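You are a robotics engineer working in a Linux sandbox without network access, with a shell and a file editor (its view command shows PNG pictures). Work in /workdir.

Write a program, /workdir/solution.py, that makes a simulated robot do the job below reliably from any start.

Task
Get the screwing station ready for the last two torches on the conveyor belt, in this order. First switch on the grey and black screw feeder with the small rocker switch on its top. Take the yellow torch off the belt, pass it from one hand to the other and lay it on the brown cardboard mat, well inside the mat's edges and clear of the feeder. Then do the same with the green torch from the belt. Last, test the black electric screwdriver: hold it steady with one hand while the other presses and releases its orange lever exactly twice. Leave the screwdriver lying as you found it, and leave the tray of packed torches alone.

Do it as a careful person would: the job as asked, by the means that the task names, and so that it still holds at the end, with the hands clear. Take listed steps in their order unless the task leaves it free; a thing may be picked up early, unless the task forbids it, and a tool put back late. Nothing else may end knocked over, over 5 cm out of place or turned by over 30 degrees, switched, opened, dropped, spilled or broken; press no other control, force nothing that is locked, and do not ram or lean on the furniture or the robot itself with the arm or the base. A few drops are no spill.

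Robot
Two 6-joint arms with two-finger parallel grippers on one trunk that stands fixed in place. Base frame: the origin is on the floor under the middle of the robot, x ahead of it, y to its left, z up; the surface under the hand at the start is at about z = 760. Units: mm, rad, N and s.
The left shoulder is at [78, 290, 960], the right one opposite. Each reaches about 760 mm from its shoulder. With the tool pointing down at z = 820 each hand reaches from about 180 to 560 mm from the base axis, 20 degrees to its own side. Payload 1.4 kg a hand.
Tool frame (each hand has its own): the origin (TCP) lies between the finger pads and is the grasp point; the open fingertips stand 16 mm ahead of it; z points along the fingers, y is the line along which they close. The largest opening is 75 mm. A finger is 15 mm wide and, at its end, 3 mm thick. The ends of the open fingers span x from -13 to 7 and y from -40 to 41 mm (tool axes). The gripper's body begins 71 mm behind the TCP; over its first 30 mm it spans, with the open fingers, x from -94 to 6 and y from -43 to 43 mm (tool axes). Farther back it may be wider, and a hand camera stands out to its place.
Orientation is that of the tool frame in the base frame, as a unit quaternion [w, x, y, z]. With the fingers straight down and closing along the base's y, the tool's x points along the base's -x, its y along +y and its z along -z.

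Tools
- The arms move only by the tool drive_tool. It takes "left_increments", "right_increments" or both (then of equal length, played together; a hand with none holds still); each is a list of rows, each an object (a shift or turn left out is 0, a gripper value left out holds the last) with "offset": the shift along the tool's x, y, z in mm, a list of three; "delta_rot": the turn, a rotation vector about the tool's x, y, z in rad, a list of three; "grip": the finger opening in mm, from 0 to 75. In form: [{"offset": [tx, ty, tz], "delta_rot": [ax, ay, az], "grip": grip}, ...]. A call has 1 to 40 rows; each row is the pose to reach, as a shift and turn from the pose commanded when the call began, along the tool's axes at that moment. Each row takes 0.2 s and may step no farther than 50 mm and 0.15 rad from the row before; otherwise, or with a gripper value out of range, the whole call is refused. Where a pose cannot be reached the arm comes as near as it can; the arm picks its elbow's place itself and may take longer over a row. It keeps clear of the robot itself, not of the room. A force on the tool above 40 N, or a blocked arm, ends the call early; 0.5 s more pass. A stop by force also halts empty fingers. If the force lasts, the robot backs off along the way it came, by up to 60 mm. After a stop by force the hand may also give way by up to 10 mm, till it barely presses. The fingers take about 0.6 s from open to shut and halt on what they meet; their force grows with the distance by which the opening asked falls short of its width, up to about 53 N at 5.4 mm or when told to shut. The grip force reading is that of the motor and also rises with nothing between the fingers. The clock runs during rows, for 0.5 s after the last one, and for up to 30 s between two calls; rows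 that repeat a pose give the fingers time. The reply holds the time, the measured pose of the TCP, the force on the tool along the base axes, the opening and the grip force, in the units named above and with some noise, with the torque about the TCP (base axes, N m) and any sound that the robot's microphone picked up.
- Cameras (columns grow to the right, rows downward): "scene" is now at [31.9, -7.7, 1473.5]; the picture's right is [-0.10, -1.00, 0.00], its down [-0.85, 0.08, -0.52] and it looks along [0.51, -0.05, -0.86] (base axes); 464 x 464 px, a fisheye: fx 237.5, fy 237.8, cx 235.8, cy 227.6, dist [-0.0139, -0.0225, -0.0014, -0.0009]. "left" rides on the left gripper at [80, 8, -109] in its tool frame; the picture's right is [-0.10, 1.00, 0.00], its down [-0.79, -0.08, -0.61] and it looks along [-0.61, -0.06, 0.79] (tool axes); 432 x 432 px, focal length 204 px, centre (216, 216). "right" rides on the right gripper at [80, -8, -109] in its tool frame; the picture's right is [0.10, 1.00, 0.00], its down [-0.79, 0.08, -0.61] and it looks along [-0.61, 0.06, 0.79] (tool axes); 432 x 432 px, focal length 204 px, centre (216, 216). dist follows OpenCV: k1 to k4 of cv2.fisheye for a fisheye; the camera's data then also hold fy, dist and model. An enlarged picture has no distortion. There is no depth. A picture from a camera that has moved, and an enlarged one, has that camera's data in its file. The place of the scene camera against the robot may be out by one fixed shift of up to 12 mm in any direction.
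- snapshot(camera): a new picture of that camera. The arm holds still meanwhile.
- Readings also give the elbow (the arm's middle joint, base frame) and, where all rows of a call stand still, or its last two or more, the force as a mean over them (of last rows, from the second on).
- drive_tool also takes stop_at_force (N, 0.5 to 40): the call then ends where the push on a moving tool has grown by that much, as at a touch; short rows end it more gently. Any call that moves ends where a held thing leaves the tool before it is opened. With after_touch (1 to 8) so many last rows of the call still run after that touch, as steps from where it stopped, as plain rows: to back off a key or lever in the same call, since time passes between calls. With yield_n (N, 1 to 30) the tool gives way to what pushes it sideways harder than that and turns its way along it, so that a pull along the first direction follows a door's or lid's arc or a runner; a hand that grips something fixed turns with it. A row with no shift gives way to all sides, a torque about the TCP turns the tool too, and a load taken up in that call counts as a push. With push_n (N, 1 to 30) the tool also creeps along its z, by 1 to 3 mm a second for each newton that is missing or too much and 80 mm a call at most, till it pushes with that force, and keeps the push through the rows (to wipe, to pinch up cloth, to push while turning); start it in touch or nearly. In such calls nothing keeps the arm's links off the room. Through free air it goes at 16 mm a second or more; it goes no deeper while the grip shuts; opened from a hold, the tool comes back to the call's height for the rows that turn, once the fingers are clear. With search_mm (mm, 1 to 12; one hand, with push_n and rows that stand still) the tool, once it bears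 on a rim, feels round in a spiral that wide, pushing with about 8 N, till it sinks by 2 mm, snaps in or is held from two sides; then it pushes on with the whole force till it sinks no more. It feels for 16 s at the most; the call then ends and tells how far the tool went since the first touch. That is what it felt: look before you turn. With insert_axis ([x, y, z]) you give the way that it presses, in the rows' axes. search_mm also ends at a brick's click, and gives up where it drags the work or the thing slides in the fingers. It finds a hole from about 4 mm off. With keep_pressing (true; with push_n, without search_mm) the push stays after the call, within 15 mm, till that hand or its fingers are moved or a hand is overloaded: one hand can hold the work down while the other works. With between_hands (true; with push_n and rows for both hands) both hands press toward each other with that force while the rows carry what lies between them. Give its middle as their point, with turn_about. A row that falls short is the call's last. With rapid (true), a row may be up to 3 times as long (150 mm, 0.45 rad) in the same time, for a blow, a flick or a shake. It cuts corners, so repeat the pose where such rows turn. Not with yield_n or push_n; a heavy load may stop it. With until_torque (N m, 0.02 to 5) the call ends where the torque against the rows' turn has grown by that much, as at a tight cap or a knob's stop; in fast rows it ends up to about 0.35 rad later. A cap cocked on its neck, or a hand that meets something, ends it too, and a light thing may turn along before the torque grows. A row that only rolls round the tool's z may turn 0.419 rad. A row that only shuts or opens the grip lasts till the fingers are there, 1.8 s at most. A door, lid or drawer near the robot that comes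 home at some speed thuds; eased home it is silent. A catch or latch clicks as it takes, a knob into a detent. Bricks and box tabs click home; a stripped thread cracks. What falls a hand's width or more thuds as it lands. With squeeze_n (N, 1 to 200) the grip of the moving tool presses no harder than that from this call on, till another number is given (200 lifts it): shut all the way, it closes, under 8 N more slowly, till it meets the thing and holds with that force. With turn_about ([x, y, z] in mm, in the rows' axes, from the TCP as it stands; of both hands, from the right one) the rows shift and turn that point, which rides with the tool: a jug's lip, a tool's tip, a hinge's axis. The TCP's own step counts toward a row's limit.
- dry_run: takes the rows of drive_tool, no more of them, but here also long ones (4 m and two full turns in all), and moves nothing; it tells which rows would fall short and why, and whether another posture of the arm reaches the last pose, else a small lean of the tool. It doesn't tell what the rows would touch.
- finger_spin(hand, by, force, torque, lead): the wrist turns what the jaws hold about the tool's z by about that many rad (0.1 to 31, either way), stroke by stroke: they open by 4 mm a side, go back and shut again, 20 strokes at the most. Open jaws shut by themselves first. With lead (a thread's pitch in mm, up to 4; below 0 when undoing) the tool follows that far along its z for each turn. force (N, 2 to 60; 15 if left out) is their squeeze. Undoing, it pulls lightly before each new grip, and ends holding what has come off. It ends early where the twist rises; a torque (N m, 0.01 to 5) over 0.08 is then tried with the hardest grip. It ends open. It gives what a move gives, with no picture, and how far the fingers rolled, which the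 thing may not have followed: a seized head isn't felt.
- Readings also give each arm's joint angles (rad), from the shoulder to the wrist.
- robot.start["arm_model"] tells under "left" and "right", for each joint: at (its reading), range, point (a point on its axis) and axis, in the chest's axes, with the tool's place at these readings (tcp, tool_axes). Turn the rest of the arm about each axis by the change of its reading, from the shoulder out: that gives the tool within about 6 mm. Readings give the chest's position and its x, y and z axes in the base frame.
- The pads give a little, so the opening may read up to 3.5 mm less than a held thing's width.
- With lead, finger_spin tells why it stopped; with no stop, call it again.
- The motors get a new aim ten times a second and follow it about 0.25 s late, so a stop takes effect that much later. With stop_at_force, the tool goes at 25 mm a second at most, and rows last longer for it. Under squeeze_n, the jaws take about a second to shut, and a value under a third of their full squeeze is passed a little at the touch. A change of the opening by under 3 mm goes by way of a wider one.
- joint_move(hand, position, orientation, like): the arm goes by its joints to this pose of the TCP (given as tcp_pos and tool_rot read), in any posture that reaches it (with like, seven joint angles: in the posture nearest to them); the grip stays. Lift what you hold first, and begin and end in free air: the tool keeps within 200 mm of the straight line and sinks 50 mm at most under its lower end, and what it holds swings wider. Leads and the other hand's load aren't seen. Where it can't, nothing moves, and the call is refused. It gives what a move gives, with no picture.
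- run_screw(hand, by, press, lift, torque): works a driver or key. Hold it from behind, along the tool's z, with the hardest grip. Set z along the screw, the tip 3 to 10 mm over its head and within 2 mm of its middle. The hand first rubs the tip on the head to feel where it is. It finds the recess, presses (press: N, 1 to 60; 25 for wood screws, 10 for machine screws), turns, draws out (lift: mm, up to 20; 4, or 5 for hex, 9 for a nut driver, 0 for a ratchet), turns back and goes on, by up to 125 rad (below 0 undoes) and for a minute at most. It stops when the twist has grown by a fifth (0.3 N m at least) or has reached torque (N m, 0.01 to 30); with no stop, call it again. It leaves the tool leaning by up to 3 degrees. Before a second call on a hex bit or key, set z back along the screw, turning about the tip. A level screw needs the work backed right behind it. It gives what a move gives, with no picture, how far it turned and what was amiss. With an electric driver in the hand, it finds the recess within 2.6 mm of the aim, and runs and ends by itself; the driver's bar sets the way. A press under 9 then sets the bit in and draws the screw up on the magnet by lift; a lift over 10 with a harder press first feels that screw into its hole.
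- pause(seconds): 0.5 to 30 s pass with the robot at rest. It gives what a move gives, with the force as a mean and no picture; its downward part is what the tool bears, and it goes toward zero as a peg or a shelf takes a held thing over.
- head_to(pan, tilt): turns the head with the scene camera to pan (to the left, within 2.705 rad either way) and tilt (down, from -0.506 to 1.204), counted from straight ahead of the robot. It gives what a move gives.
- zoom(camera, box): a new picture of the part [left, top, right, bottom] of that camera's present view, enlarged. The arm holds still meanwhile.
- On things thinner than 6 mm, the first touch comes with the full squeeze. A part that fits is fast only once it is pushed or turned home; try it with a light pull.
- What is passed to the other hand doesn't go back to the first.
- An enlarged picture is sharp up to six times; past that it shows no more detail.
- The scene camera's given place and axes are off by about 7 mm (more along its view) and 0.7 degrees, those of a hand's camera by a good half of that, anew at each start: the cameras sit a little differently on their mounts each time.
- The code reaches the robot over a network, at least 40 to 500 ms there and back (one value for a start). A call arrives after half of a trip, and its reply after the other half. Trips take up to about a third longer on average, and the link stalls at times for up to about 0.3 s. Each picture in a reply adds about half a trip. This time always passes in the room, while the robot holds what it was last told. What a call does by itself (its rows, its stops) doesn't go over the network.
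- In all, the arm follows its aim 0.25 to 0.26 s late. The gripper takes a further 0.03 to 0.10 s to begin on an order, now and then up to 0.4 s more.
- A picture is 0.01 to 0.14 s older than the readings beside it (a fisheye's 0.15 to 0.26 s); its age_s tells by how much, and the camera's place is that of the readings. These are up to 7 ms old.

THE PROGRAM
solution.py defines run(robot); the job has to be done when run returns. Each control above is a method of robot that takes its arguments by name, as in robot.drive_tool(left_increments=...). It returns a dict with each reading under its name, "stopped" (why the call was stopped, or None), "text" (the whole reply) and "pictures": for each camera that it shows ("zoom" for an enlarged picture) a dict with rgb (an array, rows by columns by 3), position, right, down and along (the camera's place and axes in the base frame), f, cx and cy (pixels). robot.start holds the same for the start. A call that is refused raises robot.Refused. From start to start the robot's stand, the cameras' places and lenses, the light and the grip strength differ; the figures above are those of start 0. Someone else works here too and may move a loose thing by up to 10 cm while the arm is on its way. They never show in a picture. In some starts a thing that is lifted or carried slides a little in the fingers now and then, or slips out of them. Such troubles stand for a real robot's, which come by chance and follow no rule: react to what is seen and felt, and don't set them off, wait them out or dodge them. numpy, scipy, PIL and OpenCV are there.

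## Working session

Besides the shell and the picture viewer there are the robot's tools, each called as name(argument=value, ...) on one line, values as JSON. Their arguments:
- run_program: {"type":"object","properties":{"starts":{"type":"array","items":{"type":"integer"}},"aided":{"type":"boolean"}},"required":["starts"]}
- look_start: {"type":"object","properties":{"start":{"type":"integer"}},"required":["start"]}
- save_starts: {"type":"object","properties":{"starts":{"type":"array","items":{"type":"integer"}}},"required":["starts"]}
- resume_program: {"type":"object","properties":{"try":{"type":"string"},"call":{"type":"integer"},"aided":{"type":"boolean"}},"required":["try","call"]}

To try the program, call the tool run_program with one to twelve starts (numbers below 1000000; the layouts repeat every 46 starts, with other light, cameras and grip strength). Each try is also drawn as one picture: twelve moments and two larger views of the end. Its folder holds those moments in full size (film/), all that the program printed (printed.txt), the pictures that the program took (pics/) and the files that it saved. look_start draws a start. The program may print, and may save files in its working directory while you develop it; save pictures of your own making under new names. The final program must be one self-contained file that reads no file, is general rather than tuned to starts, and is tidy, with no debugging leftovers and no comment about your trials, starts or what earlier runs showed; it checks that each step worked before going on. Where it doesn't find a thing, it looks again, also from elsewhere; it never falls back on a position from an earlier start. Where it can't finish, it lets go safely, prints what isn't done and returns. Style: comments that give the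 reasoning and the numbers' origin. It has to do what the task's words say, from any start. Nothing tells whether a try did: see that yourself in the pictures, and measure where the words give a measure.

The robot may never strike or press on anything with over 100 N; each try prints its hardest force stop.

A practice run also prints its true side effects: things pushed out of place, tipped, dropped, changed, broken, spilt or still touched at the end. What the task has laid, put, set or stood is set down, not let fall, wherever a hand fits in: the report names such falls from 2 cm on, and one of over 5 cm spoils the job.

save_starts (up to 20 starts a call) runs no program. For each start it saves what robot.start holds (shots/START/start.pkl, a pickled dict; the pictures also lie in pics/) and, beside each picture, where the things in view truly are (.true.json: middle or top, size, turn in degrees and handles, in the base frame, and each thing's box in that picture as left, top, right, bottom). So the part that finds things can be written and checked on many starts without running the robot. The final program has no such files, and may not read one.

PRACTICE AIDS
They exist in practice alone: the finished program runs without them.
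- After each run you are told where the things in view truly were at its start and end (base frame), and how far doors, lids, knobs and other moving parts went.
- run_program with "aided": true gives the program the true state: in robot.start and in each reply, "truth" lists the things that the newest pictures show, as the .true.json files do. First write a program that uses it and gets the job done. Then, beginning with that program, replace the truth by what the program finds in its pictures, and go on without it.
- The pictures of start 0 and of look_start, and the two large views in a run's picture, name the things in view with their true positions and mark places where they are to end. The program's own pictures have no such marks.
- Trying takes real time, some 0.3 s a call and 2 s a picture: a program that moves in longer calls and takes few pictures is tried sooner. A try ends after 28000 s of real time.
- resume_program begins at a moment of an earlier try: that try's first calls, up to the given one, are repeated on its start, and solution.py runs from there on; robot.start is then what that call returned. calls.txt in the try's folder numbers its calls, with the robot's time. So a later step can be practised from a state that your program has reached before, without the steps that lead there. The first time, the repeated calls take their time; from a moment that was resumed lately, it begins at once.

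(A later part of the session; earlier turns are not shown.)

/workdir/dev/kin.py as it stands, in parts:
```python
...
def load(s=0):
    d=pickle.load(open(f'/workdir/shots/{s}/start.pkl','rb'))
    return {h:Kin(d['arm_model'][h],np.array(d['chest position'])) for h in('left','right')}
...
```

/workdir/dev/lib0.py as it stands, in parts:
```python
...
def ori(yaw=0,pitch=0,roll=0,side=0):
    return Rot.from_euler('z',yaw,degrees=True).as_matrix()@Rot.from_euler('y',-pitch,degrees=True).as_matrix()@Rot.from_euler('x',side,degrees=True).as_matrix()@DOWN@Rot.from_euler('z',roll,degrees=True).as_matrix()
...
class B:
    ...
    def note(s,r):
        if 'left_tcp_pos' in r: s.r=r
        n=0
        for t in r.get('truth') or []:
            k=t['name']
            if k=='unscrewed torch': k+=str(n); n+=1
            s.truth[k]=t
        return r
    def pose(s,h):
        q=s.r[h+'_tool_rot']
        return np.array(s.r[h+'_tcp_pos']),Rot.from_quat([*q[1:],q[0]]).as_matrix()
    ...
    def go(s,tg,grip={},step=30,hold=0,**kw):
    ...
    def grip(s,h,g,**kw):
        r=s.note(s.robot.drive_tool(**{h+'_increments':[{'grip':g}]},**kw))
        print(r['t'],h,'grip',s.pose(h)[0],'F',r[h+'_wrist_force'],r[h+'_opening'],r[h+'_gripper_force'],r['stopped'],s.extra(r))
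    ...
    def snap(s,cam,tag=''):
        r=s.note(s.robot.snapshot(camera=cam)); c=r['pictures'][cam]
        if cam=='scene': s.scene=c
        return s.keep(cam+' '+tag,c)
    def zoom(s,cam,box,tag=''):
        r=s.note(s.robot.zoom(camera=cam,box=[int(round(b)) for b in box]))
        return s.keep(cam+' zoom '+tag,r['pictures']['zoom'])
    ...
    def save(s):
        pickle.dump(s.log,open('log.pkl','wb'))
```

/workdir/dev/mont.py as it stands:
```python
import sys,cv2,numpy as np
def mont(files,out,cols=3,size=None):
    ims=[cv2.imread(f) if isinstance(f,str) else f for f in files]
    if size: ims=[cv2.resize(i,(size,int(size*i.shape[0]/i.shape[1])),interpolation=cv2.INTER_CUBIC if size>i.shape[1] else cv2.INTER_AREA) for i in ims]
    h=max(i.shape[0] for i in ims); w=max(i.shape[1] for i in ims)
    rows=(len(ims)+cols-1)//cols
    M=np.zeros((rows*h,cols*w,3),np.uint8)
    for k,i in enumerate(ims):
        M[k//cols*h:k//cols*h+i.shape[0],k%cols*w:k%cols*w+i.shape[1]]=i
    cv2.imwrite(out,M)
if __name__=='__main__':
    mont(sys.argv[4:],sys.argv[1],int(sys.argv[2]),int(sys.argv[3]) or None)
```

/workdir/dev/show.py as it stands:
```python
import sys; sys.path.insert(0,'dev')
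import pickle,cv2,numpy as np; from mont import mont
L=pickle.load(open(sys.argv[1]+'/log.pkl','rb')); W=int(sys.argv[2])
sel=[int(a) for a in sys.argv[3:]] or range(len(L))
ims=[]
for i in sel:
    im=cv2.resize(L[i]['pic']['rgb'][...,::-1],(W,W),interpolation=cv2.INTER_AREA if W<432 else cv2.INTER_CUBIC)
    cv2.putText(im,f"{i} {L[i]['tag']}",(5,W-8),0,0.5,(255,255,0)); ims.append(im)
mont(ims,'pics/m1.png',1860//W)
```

View /workdir/pics/m1.png

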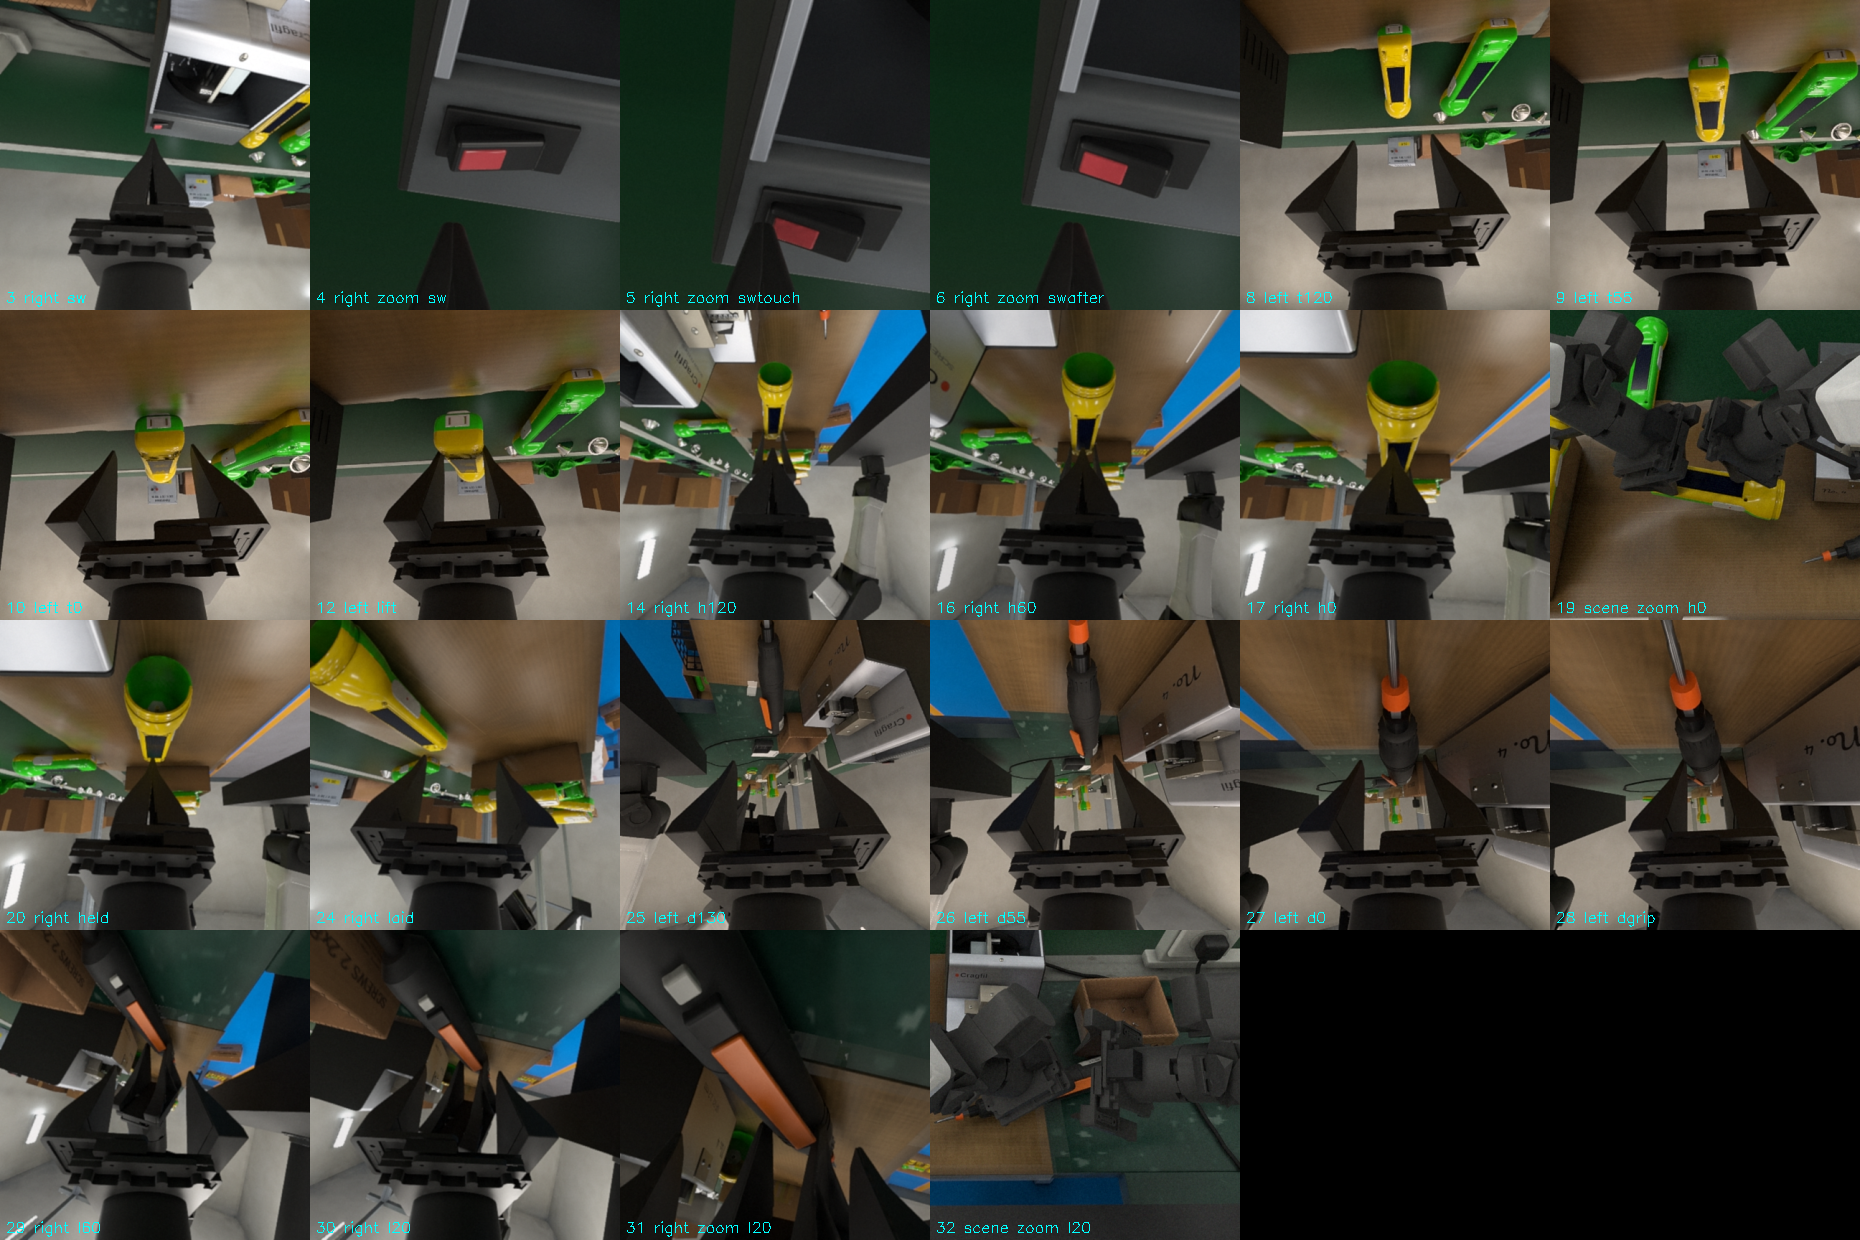

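```bash
cd /workdir && tail -8 runs/008_start4/calls.txt | cut -c1-200; cat > dev/e4.py <<'E'
def run(robot):
    b=B(robot)
    try:
        b.note(robot.pause(seconds=0.5)); b.snap('scene')
        M=np.array([385,120,762.]); tip=np.array([5.5,0,15.5])
        D=M+[-59,-313,20]; a=np.array([-.26,.97,0]); m=np.array([-.57,-.15,.81])
        Rr=Rot.from_rotvec(-np.radians(15)*a).as_matrix()@ori(80,38); P=D+23*m-5*a-Rr@tip
        b.grip('right',0)
        b.cmd['right']=(P+20*m,Rr)
        for d in (20,14,8,4,0,-4,-8,-12,-16,-20,-24,-16,-8,0,10,20):
            r=b.go({'right':(P+d*m,Rr)},step=3,hold=2); print('  d',d,(b.pose('right')[0]-P)@m,r['left_tcp_pos'],r['left_opening'])
            b.zoom('right',[146,90,286,230],'d%d'%d)
            print('  ',{k:v for k,v in b.truth.get('screwdriver lever',{}).items() if k!='box'})
    finally:
        b.save()
E
cat dev/lib0.py dev/e4.py > solution.py
```

```text
67 81.2 s drive_tool
68 81.2 s snapshot
69 83.4 s drive_tool
70 83.5 s snapshot
71 85.4 s drive_tool
72 85.5 s snapshot
73 85.6 s zoom
74 85.6 s zoom
```

resume_program(try="008_start4", call=71, aided=true)

```text
start 4: the program ran to its end; ended at 112 s after 35 calls; force stops 0; side effects: driver is still touched; unscrewed torch was let fall 4 cm into its place; picture: runs/009_start4/film.png
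truly, at the start (base frame, mm): unscrewed torch middle [603.0, 100.0, 782.0], turned -90.0 degrees; taped cardboard mat top [385.0, 120.0, 762.0], turned -90.0 degrees; unscrewed torch middle [604.0, 220.0, 782.0], turned -90.0 degrees; electric screwdriver middle [326.0, -193.0, 782.0], turned -165.0 degrees; screwdriver lever middle [314.0, -196.0, 799.0], turned to -0.0 degrees (shut 0.0, open 4.0); spare bit middle [327.0, -425.0, 766.0], turned 173.0 degrees; bit box middle [340.0, -425.0, 771.0], turned -94.0 degrees; spare bit middle [340.0, -425.0, 766.0], turned 176.0 degrees; spare bit middle [353.0, -425.0, 766.0], turned 179.0 degrees; screwdriver cord middle [267.0, -551.0, 766.0]; torch plug slider middle [300.0, 303.0, 861.0], slid to 0.0 (shut 0.0, open 16.0); screwdriver bit middle [293.0, -65.0, 781.0], turned to -0.0 degrees (shut 0.0, open 360.0); count slip middle [370.0, -530.0, 761.0], its own corners [[323.0, -486.0, 760.0], [313.0, -559.0, 760.0], [417.0, -574.0, 760.0], [427.0, -501.0, 760.0]], 100% lying open; feeder plug middle [509.0, -420.0, 845.0], turned -90.0 degrees; torch switch middle [386.0, 304.0, 873.0], slid to -0.0 (shut 0.0, open 5.0); screwed torch middle [363.0, 308.0, 853.0], turned 92.0 degrees
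truly, at the end (base frame, mm): unscrewed torch middle [403.0, 74.0, 785.0], turned 160.0 degrees; taped cardboard mat top [385.0, 120.0, 762.0], turned -90.0 degrees; unscrewed torch middle [604.0, 220.0, 782.0], turned -90.0 degrees; electric screwdriver middle [338.0, -187.0, 782.0], turned -161.0 degrees; screwdriver lever middle [324.0, -191.0, 799.0], turned to -0.0 degrees (shut 0.0, open 4.0); screwdriver bit middle [296.0, -61.0, 779.0], turned to 79805.2 degrees (shut 0.0, open 360.0); direction switch middle [350.0, -257.0, 796.0], slid to 0.0 (shut 0.0, open 6.0); screw middle [383.0, -101.0, 849.0], turned -94.0 degrees; screw middle [387.0, -101.0, 849.0], turned -94.0 degrees; screw middle [391.0, -101.0, 849.0], turned -94.0 degrees; screw feeder middle [458.0, -108.0, 832.0], turned -94.0 degrees; screw box middle [443.0, -288.0, 790.0], turned -91.0 degrees; feeder cord middle [501.0, -322.0, 771.0]; feeder plug middle [509.0, -420.0, 845.0], turned -90.0 degrees; count slip middle [370.0, -530.0, 761.0], its own corners [[323.0, -486.0, 760.0], [313.0, -559.0, 760.0], [417.0, -574.0, 760.0], [427.0, -501.0, 760.0]], 100% lying open; screwdriver cord middle [278.0, -547.0, 766.0]
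truly, parts that move: screwdriver lever turns from 0 (shut) to 4 (open) degrees: -0 at the start, -0 to 3.6 on the way, -0 at the end; torch plug slider slides from 0 (shut) to 16 (open) mm: 0 at the start, 0 to 0 on the way, 0 at the end; screwdriver bit turns from 0 (shut) to 360 (open) degrees: -0 at the start, -0 to 79805.2 on the way, 79805.2 at the end; torch switch slides from 0 (shut) to 5 (open) mm: -0 at the start, -0 to -0 on the way, -0 at the end; direction switch slides from 0 (shut) to 6 (open) mm: 0 at the start, 0 to 0 on the way, 0 at the end
 'now': 3.6, 'shut_open': [0.0, 4.0]}
102.3 right at [ 315.4 -203.1  811.2] err [-5.4  1.4 12.3] [ 3.1  1.9 -0.7] F [-15.8, -12.3, 29.0] 0.0 43.8 None []
  d -20 -7.2266078150261075 [317.7, -123.4, 793.9] 33.4
   {'name': 'screwdriver lever', 'centre': [323.0, -192.0, 797.0], 'moves': 'turns', 'axis': [-0.76, -0.26, -0.59], 'pivot': [338.0, -239.0, 798.0], 'now': 3.6, 'shut_open': [0.0, 4.0]}
103.7 right at [ 321.2 -200.3  810.7] err [-1.9  3.6 15. ] [ 4.   1.1 -0.4] F [-14.1, -11.5, 28.0] 0.0 43.5 None []
  d -24 -11.357607815026112 [322.2, -120.8, 794.1] 33.4
   {'name': 'screwdriver lever', 'centre': [329.0, -189.0, 797.0], 'moves': 'turns', 'axis': [-0.76, -0.28, -0.59], 'pivot': [345.0, -236.0, 798.0], 'now': 3.6, 'shut_open': [0.0, 4.0]}
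105.3 right at [ 322.5 -200.2  814. ] err [ 3.9  4.9 11.8] [ 4.   0.4 -0.4] F [-5.1, -9.1, 15.5] 0.0 43.7 None []
  d -16 -9.440607815026159 [322.3, -120.8, 794.2] 33.4
   {'name': 'screwdriver lever', 'centre': [329.0, -189.0, 797.0], 'moves': 'turns', 'axis': [-0.76, -0.28, -0.59], 'pivot': [345.0, -236.0, 798.0], 'now': 3.6, 'shut_open': [0.0, 4.0]}
107.0 right at [ 321.8 -200.6  815.2] err [7.8 5.7 6.6] [ 2.7 -0.6  0.4] F [1.2, -2.8, 4.6] 0.0 43.7 None []
  d -8 -8.009607815026127 [322.2, -120.9, 794.3] 33.4
   {'name': 'screwdriver lever', 'centre': [329.0, -189.0, 797.0], 'moves': 'turns', 'axis': [-0.75, -0.27, -0.6], 'pivot': [345.0, -236.0, 798.0], 'now': 3.6, 'shut_open': [0.0, 4.0]}
108.6 right at [ 313.4 -205.5  815.2] err [4.  2.  0.1] [0.8 0.4 0.1] F [2.1, -1.2, -1.1] 0.0 44.0 None []
  d 0 -2.486607815026107 [322.0, -121.4, 794.6] 32.8
   {'name': 'screwdriver lever', 'centre': [325.0, -191.0, 799.0], 'moves': 'turns', 'axis': [-0.72, -0.26, -0.64], 'pivot': [342.0, -237.0, 798.0], 'now': -0.0, 'shut_open': [0.0, 4.0]}
110.4 right at [ 307.1 -207.   823.3] err [3.4 2.  0.1] [0.6 0.2 0.1] F [3.4, 0.3, -1.3] 0.0 43.7 None []
  d 10 7.890392184973794 [321.9, -121.6, 794.6] 32.8
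   {'name': 'screwdriver lever', 'centre': [325.0, -191.0, 799.0], 'moves': 'turns', 'axis': [-0.72, -0.26, -0.64], 'pivot': [342.0, -237.0, 798.0], 'now': -0.0, 'shut_open': [0.0, 4.0]}
112.2 right at [ 302.2 -208.6  830.8] err [ 4.2  1.9 -0.5] [0.5 0.2 0. ] F [3.0, 0.9, -0.8] 0.0 44.1 None []
  d 20 16.998392184973813 [321.9, -121.7, 794.6] 32.8
   {'name': 'screwdriver lever', 'centre': [324.0, -191.0, 799.0], 'moves': 'turns', 'axis': [-0.72, -0.25, -0.64], 'pivot': [341.0, -237.0, 798.0], 'now': -0.0, 'shut_open': [0.0, 4.0]}
```

```bash
cd /workdir && cut -c1-200 runs/009_start4/printed.txt | sed -e "s/'name': 'screwdriver lever', //; s/'moves': 'turns', //; s/, 'shut_open.*//" | head -32; python3 dev/show.py runs/009_start4 310 1 3 5 6 7 8 9 10 11 13 14 16
```

```text
87.9 right grip [ 300.4 -210.   831.5] F [0.5, -0.5, 0.9] 0.0 43.6 None []
89.1 right at [ 300.4 -210.   831.5] err [2.4 0.5 0.2] [0.3 0.2 0.1] F [0.0, -1.0, 1.0] 0.0 43.9 None []
  d 20 18.801392184973857 [311.4, -127.4, 793.5] 33.7
   {'centre': [312.0, -198.0, 799.0], 'axis': [-0.77, -0.23, -0.59], 'pivot': [327.0, -245.0, 798.0], 'now': -0.0
90.7 right at [ 301.8 -209.6  826.1] err [ 0.3 -0.  -0.4] [0.3 0.5 0.1] F [-2.1, -0.5, 0.9] 0.0 43.9 None []
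  d 14 13.569392184973854 [311.4, -127.4, 793.5] 33.7
   {'centre': [312.0, -198.0, 799.0], 'axis': [-0.77, -0.23, -0.59], 'pivot': [327.0, -245.0, 798.0], 'now': -0.0
92.3 right at [ 304.3 -208.5  820.9] err [-0.6  0.2 -0.7] [0.4 0.4 0. ] F [-1.5, -0.8, 0.9] 0.0 43.3 None []
  d 8 7.767392184973819 [311.4, -127.4, 793.5] 33.7
   {'centre': [312.0, -198.0, 799.0], 'axis': [-0.77, -0.23, -0.59], 'pivot': [327.0, -245.0, 798.0], 'now': -0.0
93.8 right at [ 305.6 -208.2  817.9] err [-1.6 -0.1 -0.5] [ 0.5  0.7 -0. ] F [-4.3, -0.4, 2.7] 0.0 44.3 None []
  d 4 4.55139218497381 [311.4, -127.4, 793.5] 33.7
   {'centre': [312.0, -198.0, 799.0], 'axis': [-0.77, -0.23, -0.59], 'pivot': [327.0, -245.0, 798.0], 'now': 0.6
95.2 right at [ 306.8 -207.4  815.5] err [-2.6  0.1  0.4] [ 0.6  1.  -0.2] F [-6.2, -3.1, 8.1] 0.0 43.8 None ['heard: click']
  d 0 1.8033921849738375 [311.4, -127.5, 793.7] 33.5
   {'centre': [313.0, -197.0, 797.0], 'axis': [-0.77, -0.23, -0.6], 'pivot': [327.0, -245.0, 798.0], 'now': 3.6
96.6 right at [ 308.  -207.   815.2] err [-3.7 -0.1  3.3] [ 0.9  1.3 -0.3] F [-9.8, -4.2, 12.9] 0.0 43.5 None []
  d -4 0.81639218497388 [311.4, -127.3, 793.7] 33.5
   {'centre': [314.0, -197.0, 797.0], 'axis': [-0.77, -0.24, -0.59], 'pivot': [328.0, -244.0, 798.0], 'now': 3.6
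98.0 right at [ 309.3 -206.3  814.8] err [-4.7 -0.   6.2] [ 1.5  1.6 -0.6] F [-11.8, -7.4, 19.4] 0.0 43.6 None []
  d -8 -0.3536078150261983 [312.5, -126.8, 793.8] 33.5
   {'centre': [315.0, -196.0, 797.0], 'axis': [-0.77, -0.24, -0.59], 'pivot': [330.0, -244.0, 798.0], 'now': 3.6
99.4 right at [ 314.2 -203.9  814.3] err [-2.1  1.8  8.9] [ 2.3  1.2 -0.4] F [-10.2, -7.9, 19.9] 0.0 43.6 None []
  d -12 -3.911607815026186 [316.3, -124.4, 793.8] 33.5
   {'centre': [321.0, -194.0, 797.0], 'axis': [-0.76, -0.25, -0.6], 'pivot': [336.0, -241.0, 798.0], 'now': 3.6
100.9 right at [ 316.1 -203.2  813.7] err [-2.5  1.9 11.5] [ 2.7  1.3 -0.4] F [-12.6, -9.6, 23.8] 0.0 43.6 None []
  d -16 -5.585607815026135 [317.4, -123.7, 793.9] 33.4
   {'centre': [322.0, -193.0, 797.0], 'axis': [-0.76, -0.26, -0.59], 'pivot': [338.0, -240.0, 798.0], 'now': 3.6
102.3 right at [ 315.4 -203.1  811.2] err [-5.4  1.4 12.3] [ 3.1  1.9 -0.7] F [-15.8, -12.3, 29.0] 0.0 43.8 None []
  d -20 -7.2266078150261075 [317.7, -123.4, 793.9] 33.4
   {'centre': [323.0, -192.0, 797.0], 'axis': [-0.76, -0.26, -0.59], 'pivot': [338.0, -239.0, 798.0], 'now': 3.6
103.7 right at [ 321.2 -200.3  810.7] err [-1.9  3.6 15. ] [ 4.   1.1 -0.4] F [-14.1, -11.5, 28.0] 0.0 43.5 None []
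```

View /workdir/pics/m1.png

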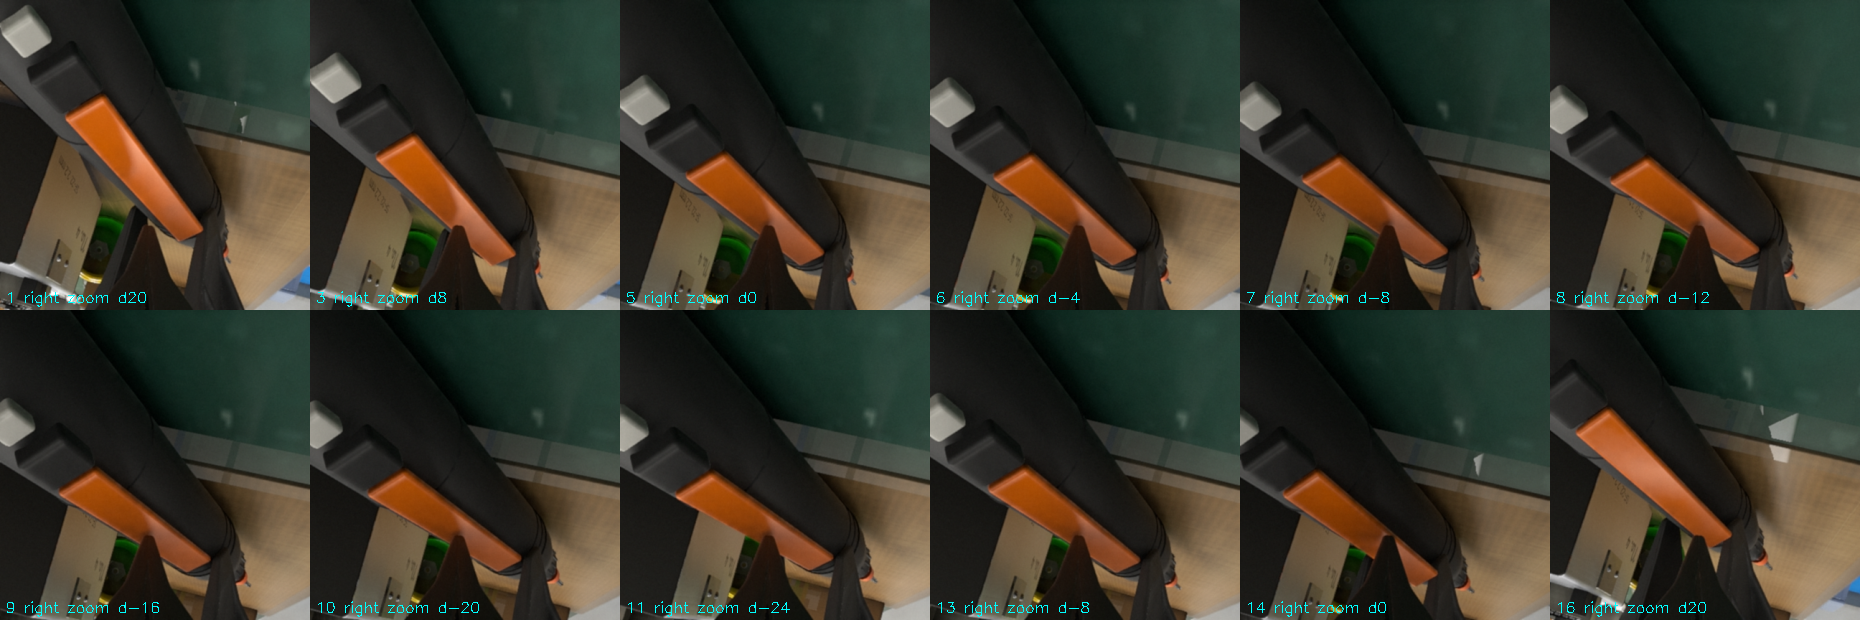

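```bash
cd /workdir && cat dev/e2.py; python3 - <<'E'
import pickle,sys
sys.path.insert(0,'dev')
from mont import mont
import cv2
ims=[]
for s in (0,2,3):
    L=pickle.load(open(f'runs/007_start{s}/log.pkl','rb'))
    print([e['tag'] for e in L])
    ims+=[e['pic']['rgb'][...,::-1] for e in L if 'scene zoom' in e['tag']]
mont(ims,'pics/m1.png',4)
E
python3 dev/ik2.py | head -24
```

```text
def run(robot):
    b=B(robot)
    try:
        b.note(robot.head_to(pan=0.0,tilt=0.95)); b.snap('scene')
        T=np.array(b.truth['unscrewed torch0']['centre']); M=np.array(b.truth['taped cardboard mat']['top']); S=M+[136,-277,142]
        R=ori(0,55)
        b.go({'left':([440,330,1020],R),'right':([440,-380,1020],R)})
        for h in('left','right'):
            b.snap(h,'open'); b.zoom(h,[126,110,306,290],'open')
        b.go({'left':b.pose('left'),'right':b.pose('right')},grip={'left':0,'right':0},hold=4)
        for h in('left','right'):
            b.zoom(h,[126,110,306,290],'shut')
        b.szoom(T+[0,60,0],150,'torches'); b.szoom(S+[-50,50,-20],130,'feeder'); b.szoom(b.truth['electric screwdriver']['centre'],170,'driver')
        b.szoom([420,0,780],400,'all')
    finally:
        b.save()
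['scene ', 'left open', 'left zoom open', 'right open', 'right zoom open', 'left zoom shut', 'right zoom shut', 'scene zoom torches', 'scene zoom feeder', 'scene zoom driver', 'scene zoom all']
['scene ', 'left open', 'left zoom open', 'right open', 'right zoom open', 'left zoom shut', 'right zoom shut', 'scene zoom torches', 'scene zoom feeder', 'scene zoom driver', 'scene zoom all']
['scene ', 'left open', 'left zoom open', 'right open', 'right zoom open', 'left zoom shut', 'right zoom shut', 'scene zoom torches', 'scene zoom feeder', 'scene zoom driver', 'scene zoom all']
[ 19.96 263.98 252.28  74.04] [-1.  1.  1.  1. -1. -1.] [ 0.    1.57  0.24 -0.24  1.57  0.  ] [ -44.02    0.02 -166.26]
[ 0.  0. -0.  0. -0.  0.]
[ 0.  0. -0.  0. -0. -0.]
[-0. -0.  0. -0. -0. -0.]
[ 20.04 263.95 252.29  74.04] [1. 1. 1. 1. 1. 1.] [ 0.    1.57  0.24 -0.24  1.57  0.  ] [ -44.01    0.01 -166.32]
[ 0. -0.  0. -0. -0. -0.]
[-0. -0.  0. -0. -0. -0.]
[ 0. -0.  0. -0. -0. -0.]
M [385. 170.   0.]
 hand 60 [ 0.16  0.6   1.67  1.16  0.93 -2.03] 126.37117075654015 [ 0.94  0.61  1.71  0.12  1.5  -0.09] 132.9237151836399
 hand 75 [ 0.14  0.44  1.91  0.9   0.88 -1.73] 169.48959006798202 [ 0.89  0.64  1.66  0.19  1.3  -0.33] 124.17231041413851
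 hand 90 [ 0.14  0.28  2.14  0.61  0.88 -1.39] 216.19140486755128 [ 0.84  0.7   1.54  0.34  1.13 -0.6 ] 105.52450232097578
 lay 0 [1.14 1.48 0.24 1.09 2.19 1.03] -8.409064770391296 [1.06 0.93 1.33 0.49 2.17 0.94] 75.10961406158714
 lay 20 [1.13 1.1  1.03 0.48 2.04 0.65] 39.40439560359556 [1.   0.85 1.52 0.18 1.97 0.52] 101.75316931924425
 lay 45 [1.09 0.92 1.4  0.15 1.76 0.23] 84.5608975673448 [0.91 0.85 1.54 0.06 1.65 0.09] 104.60886381795945
 hold [ 0.93  0.59  2.04 -0.15  1.33 -0.3 ] 194.19587576752173
 press 0 [ 0.28  0.29  2.27  0.57  0.87 -1.55] 244.08801903287036
 press 20 [ 0.28  0.08  2.62  0.08  0.88 -1.55] 323.4367060312782
 press 36 [ 0.28  0.05  2.88 -0.43  0.88 -1.55] 386.74960344766953
M [335. 120.   0.]
 hand 60 [ 0.33  0.44  1.91  0.95  0.89 -1.82] 169.70274156560566 [ 0.96  0.39  2.07 -0.01  1.52 -0.06] 200.27784429351533
 hand 75 [ 0.32  0.28  2.14  0.67  0.87 -1.49] 215.50202067521627 [ 0.9   0.41  2.03  0.05  1.31 -0.32] 192.2325829297502
 hand 90 [ 0.35  0.12  2.35  0.39  0.92 -1.13] 261.91841936729634 [ 0.85  0.46  1.93  0.19  1.13 -0.59] 173.92421327068644
 lay 0 [1.19 1.01 1.17 0.66 2.21 1.09] 54.5095672790186 [1.11 0.71 1.75 0.33 2.18 0.99] 140.06503701560416
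```

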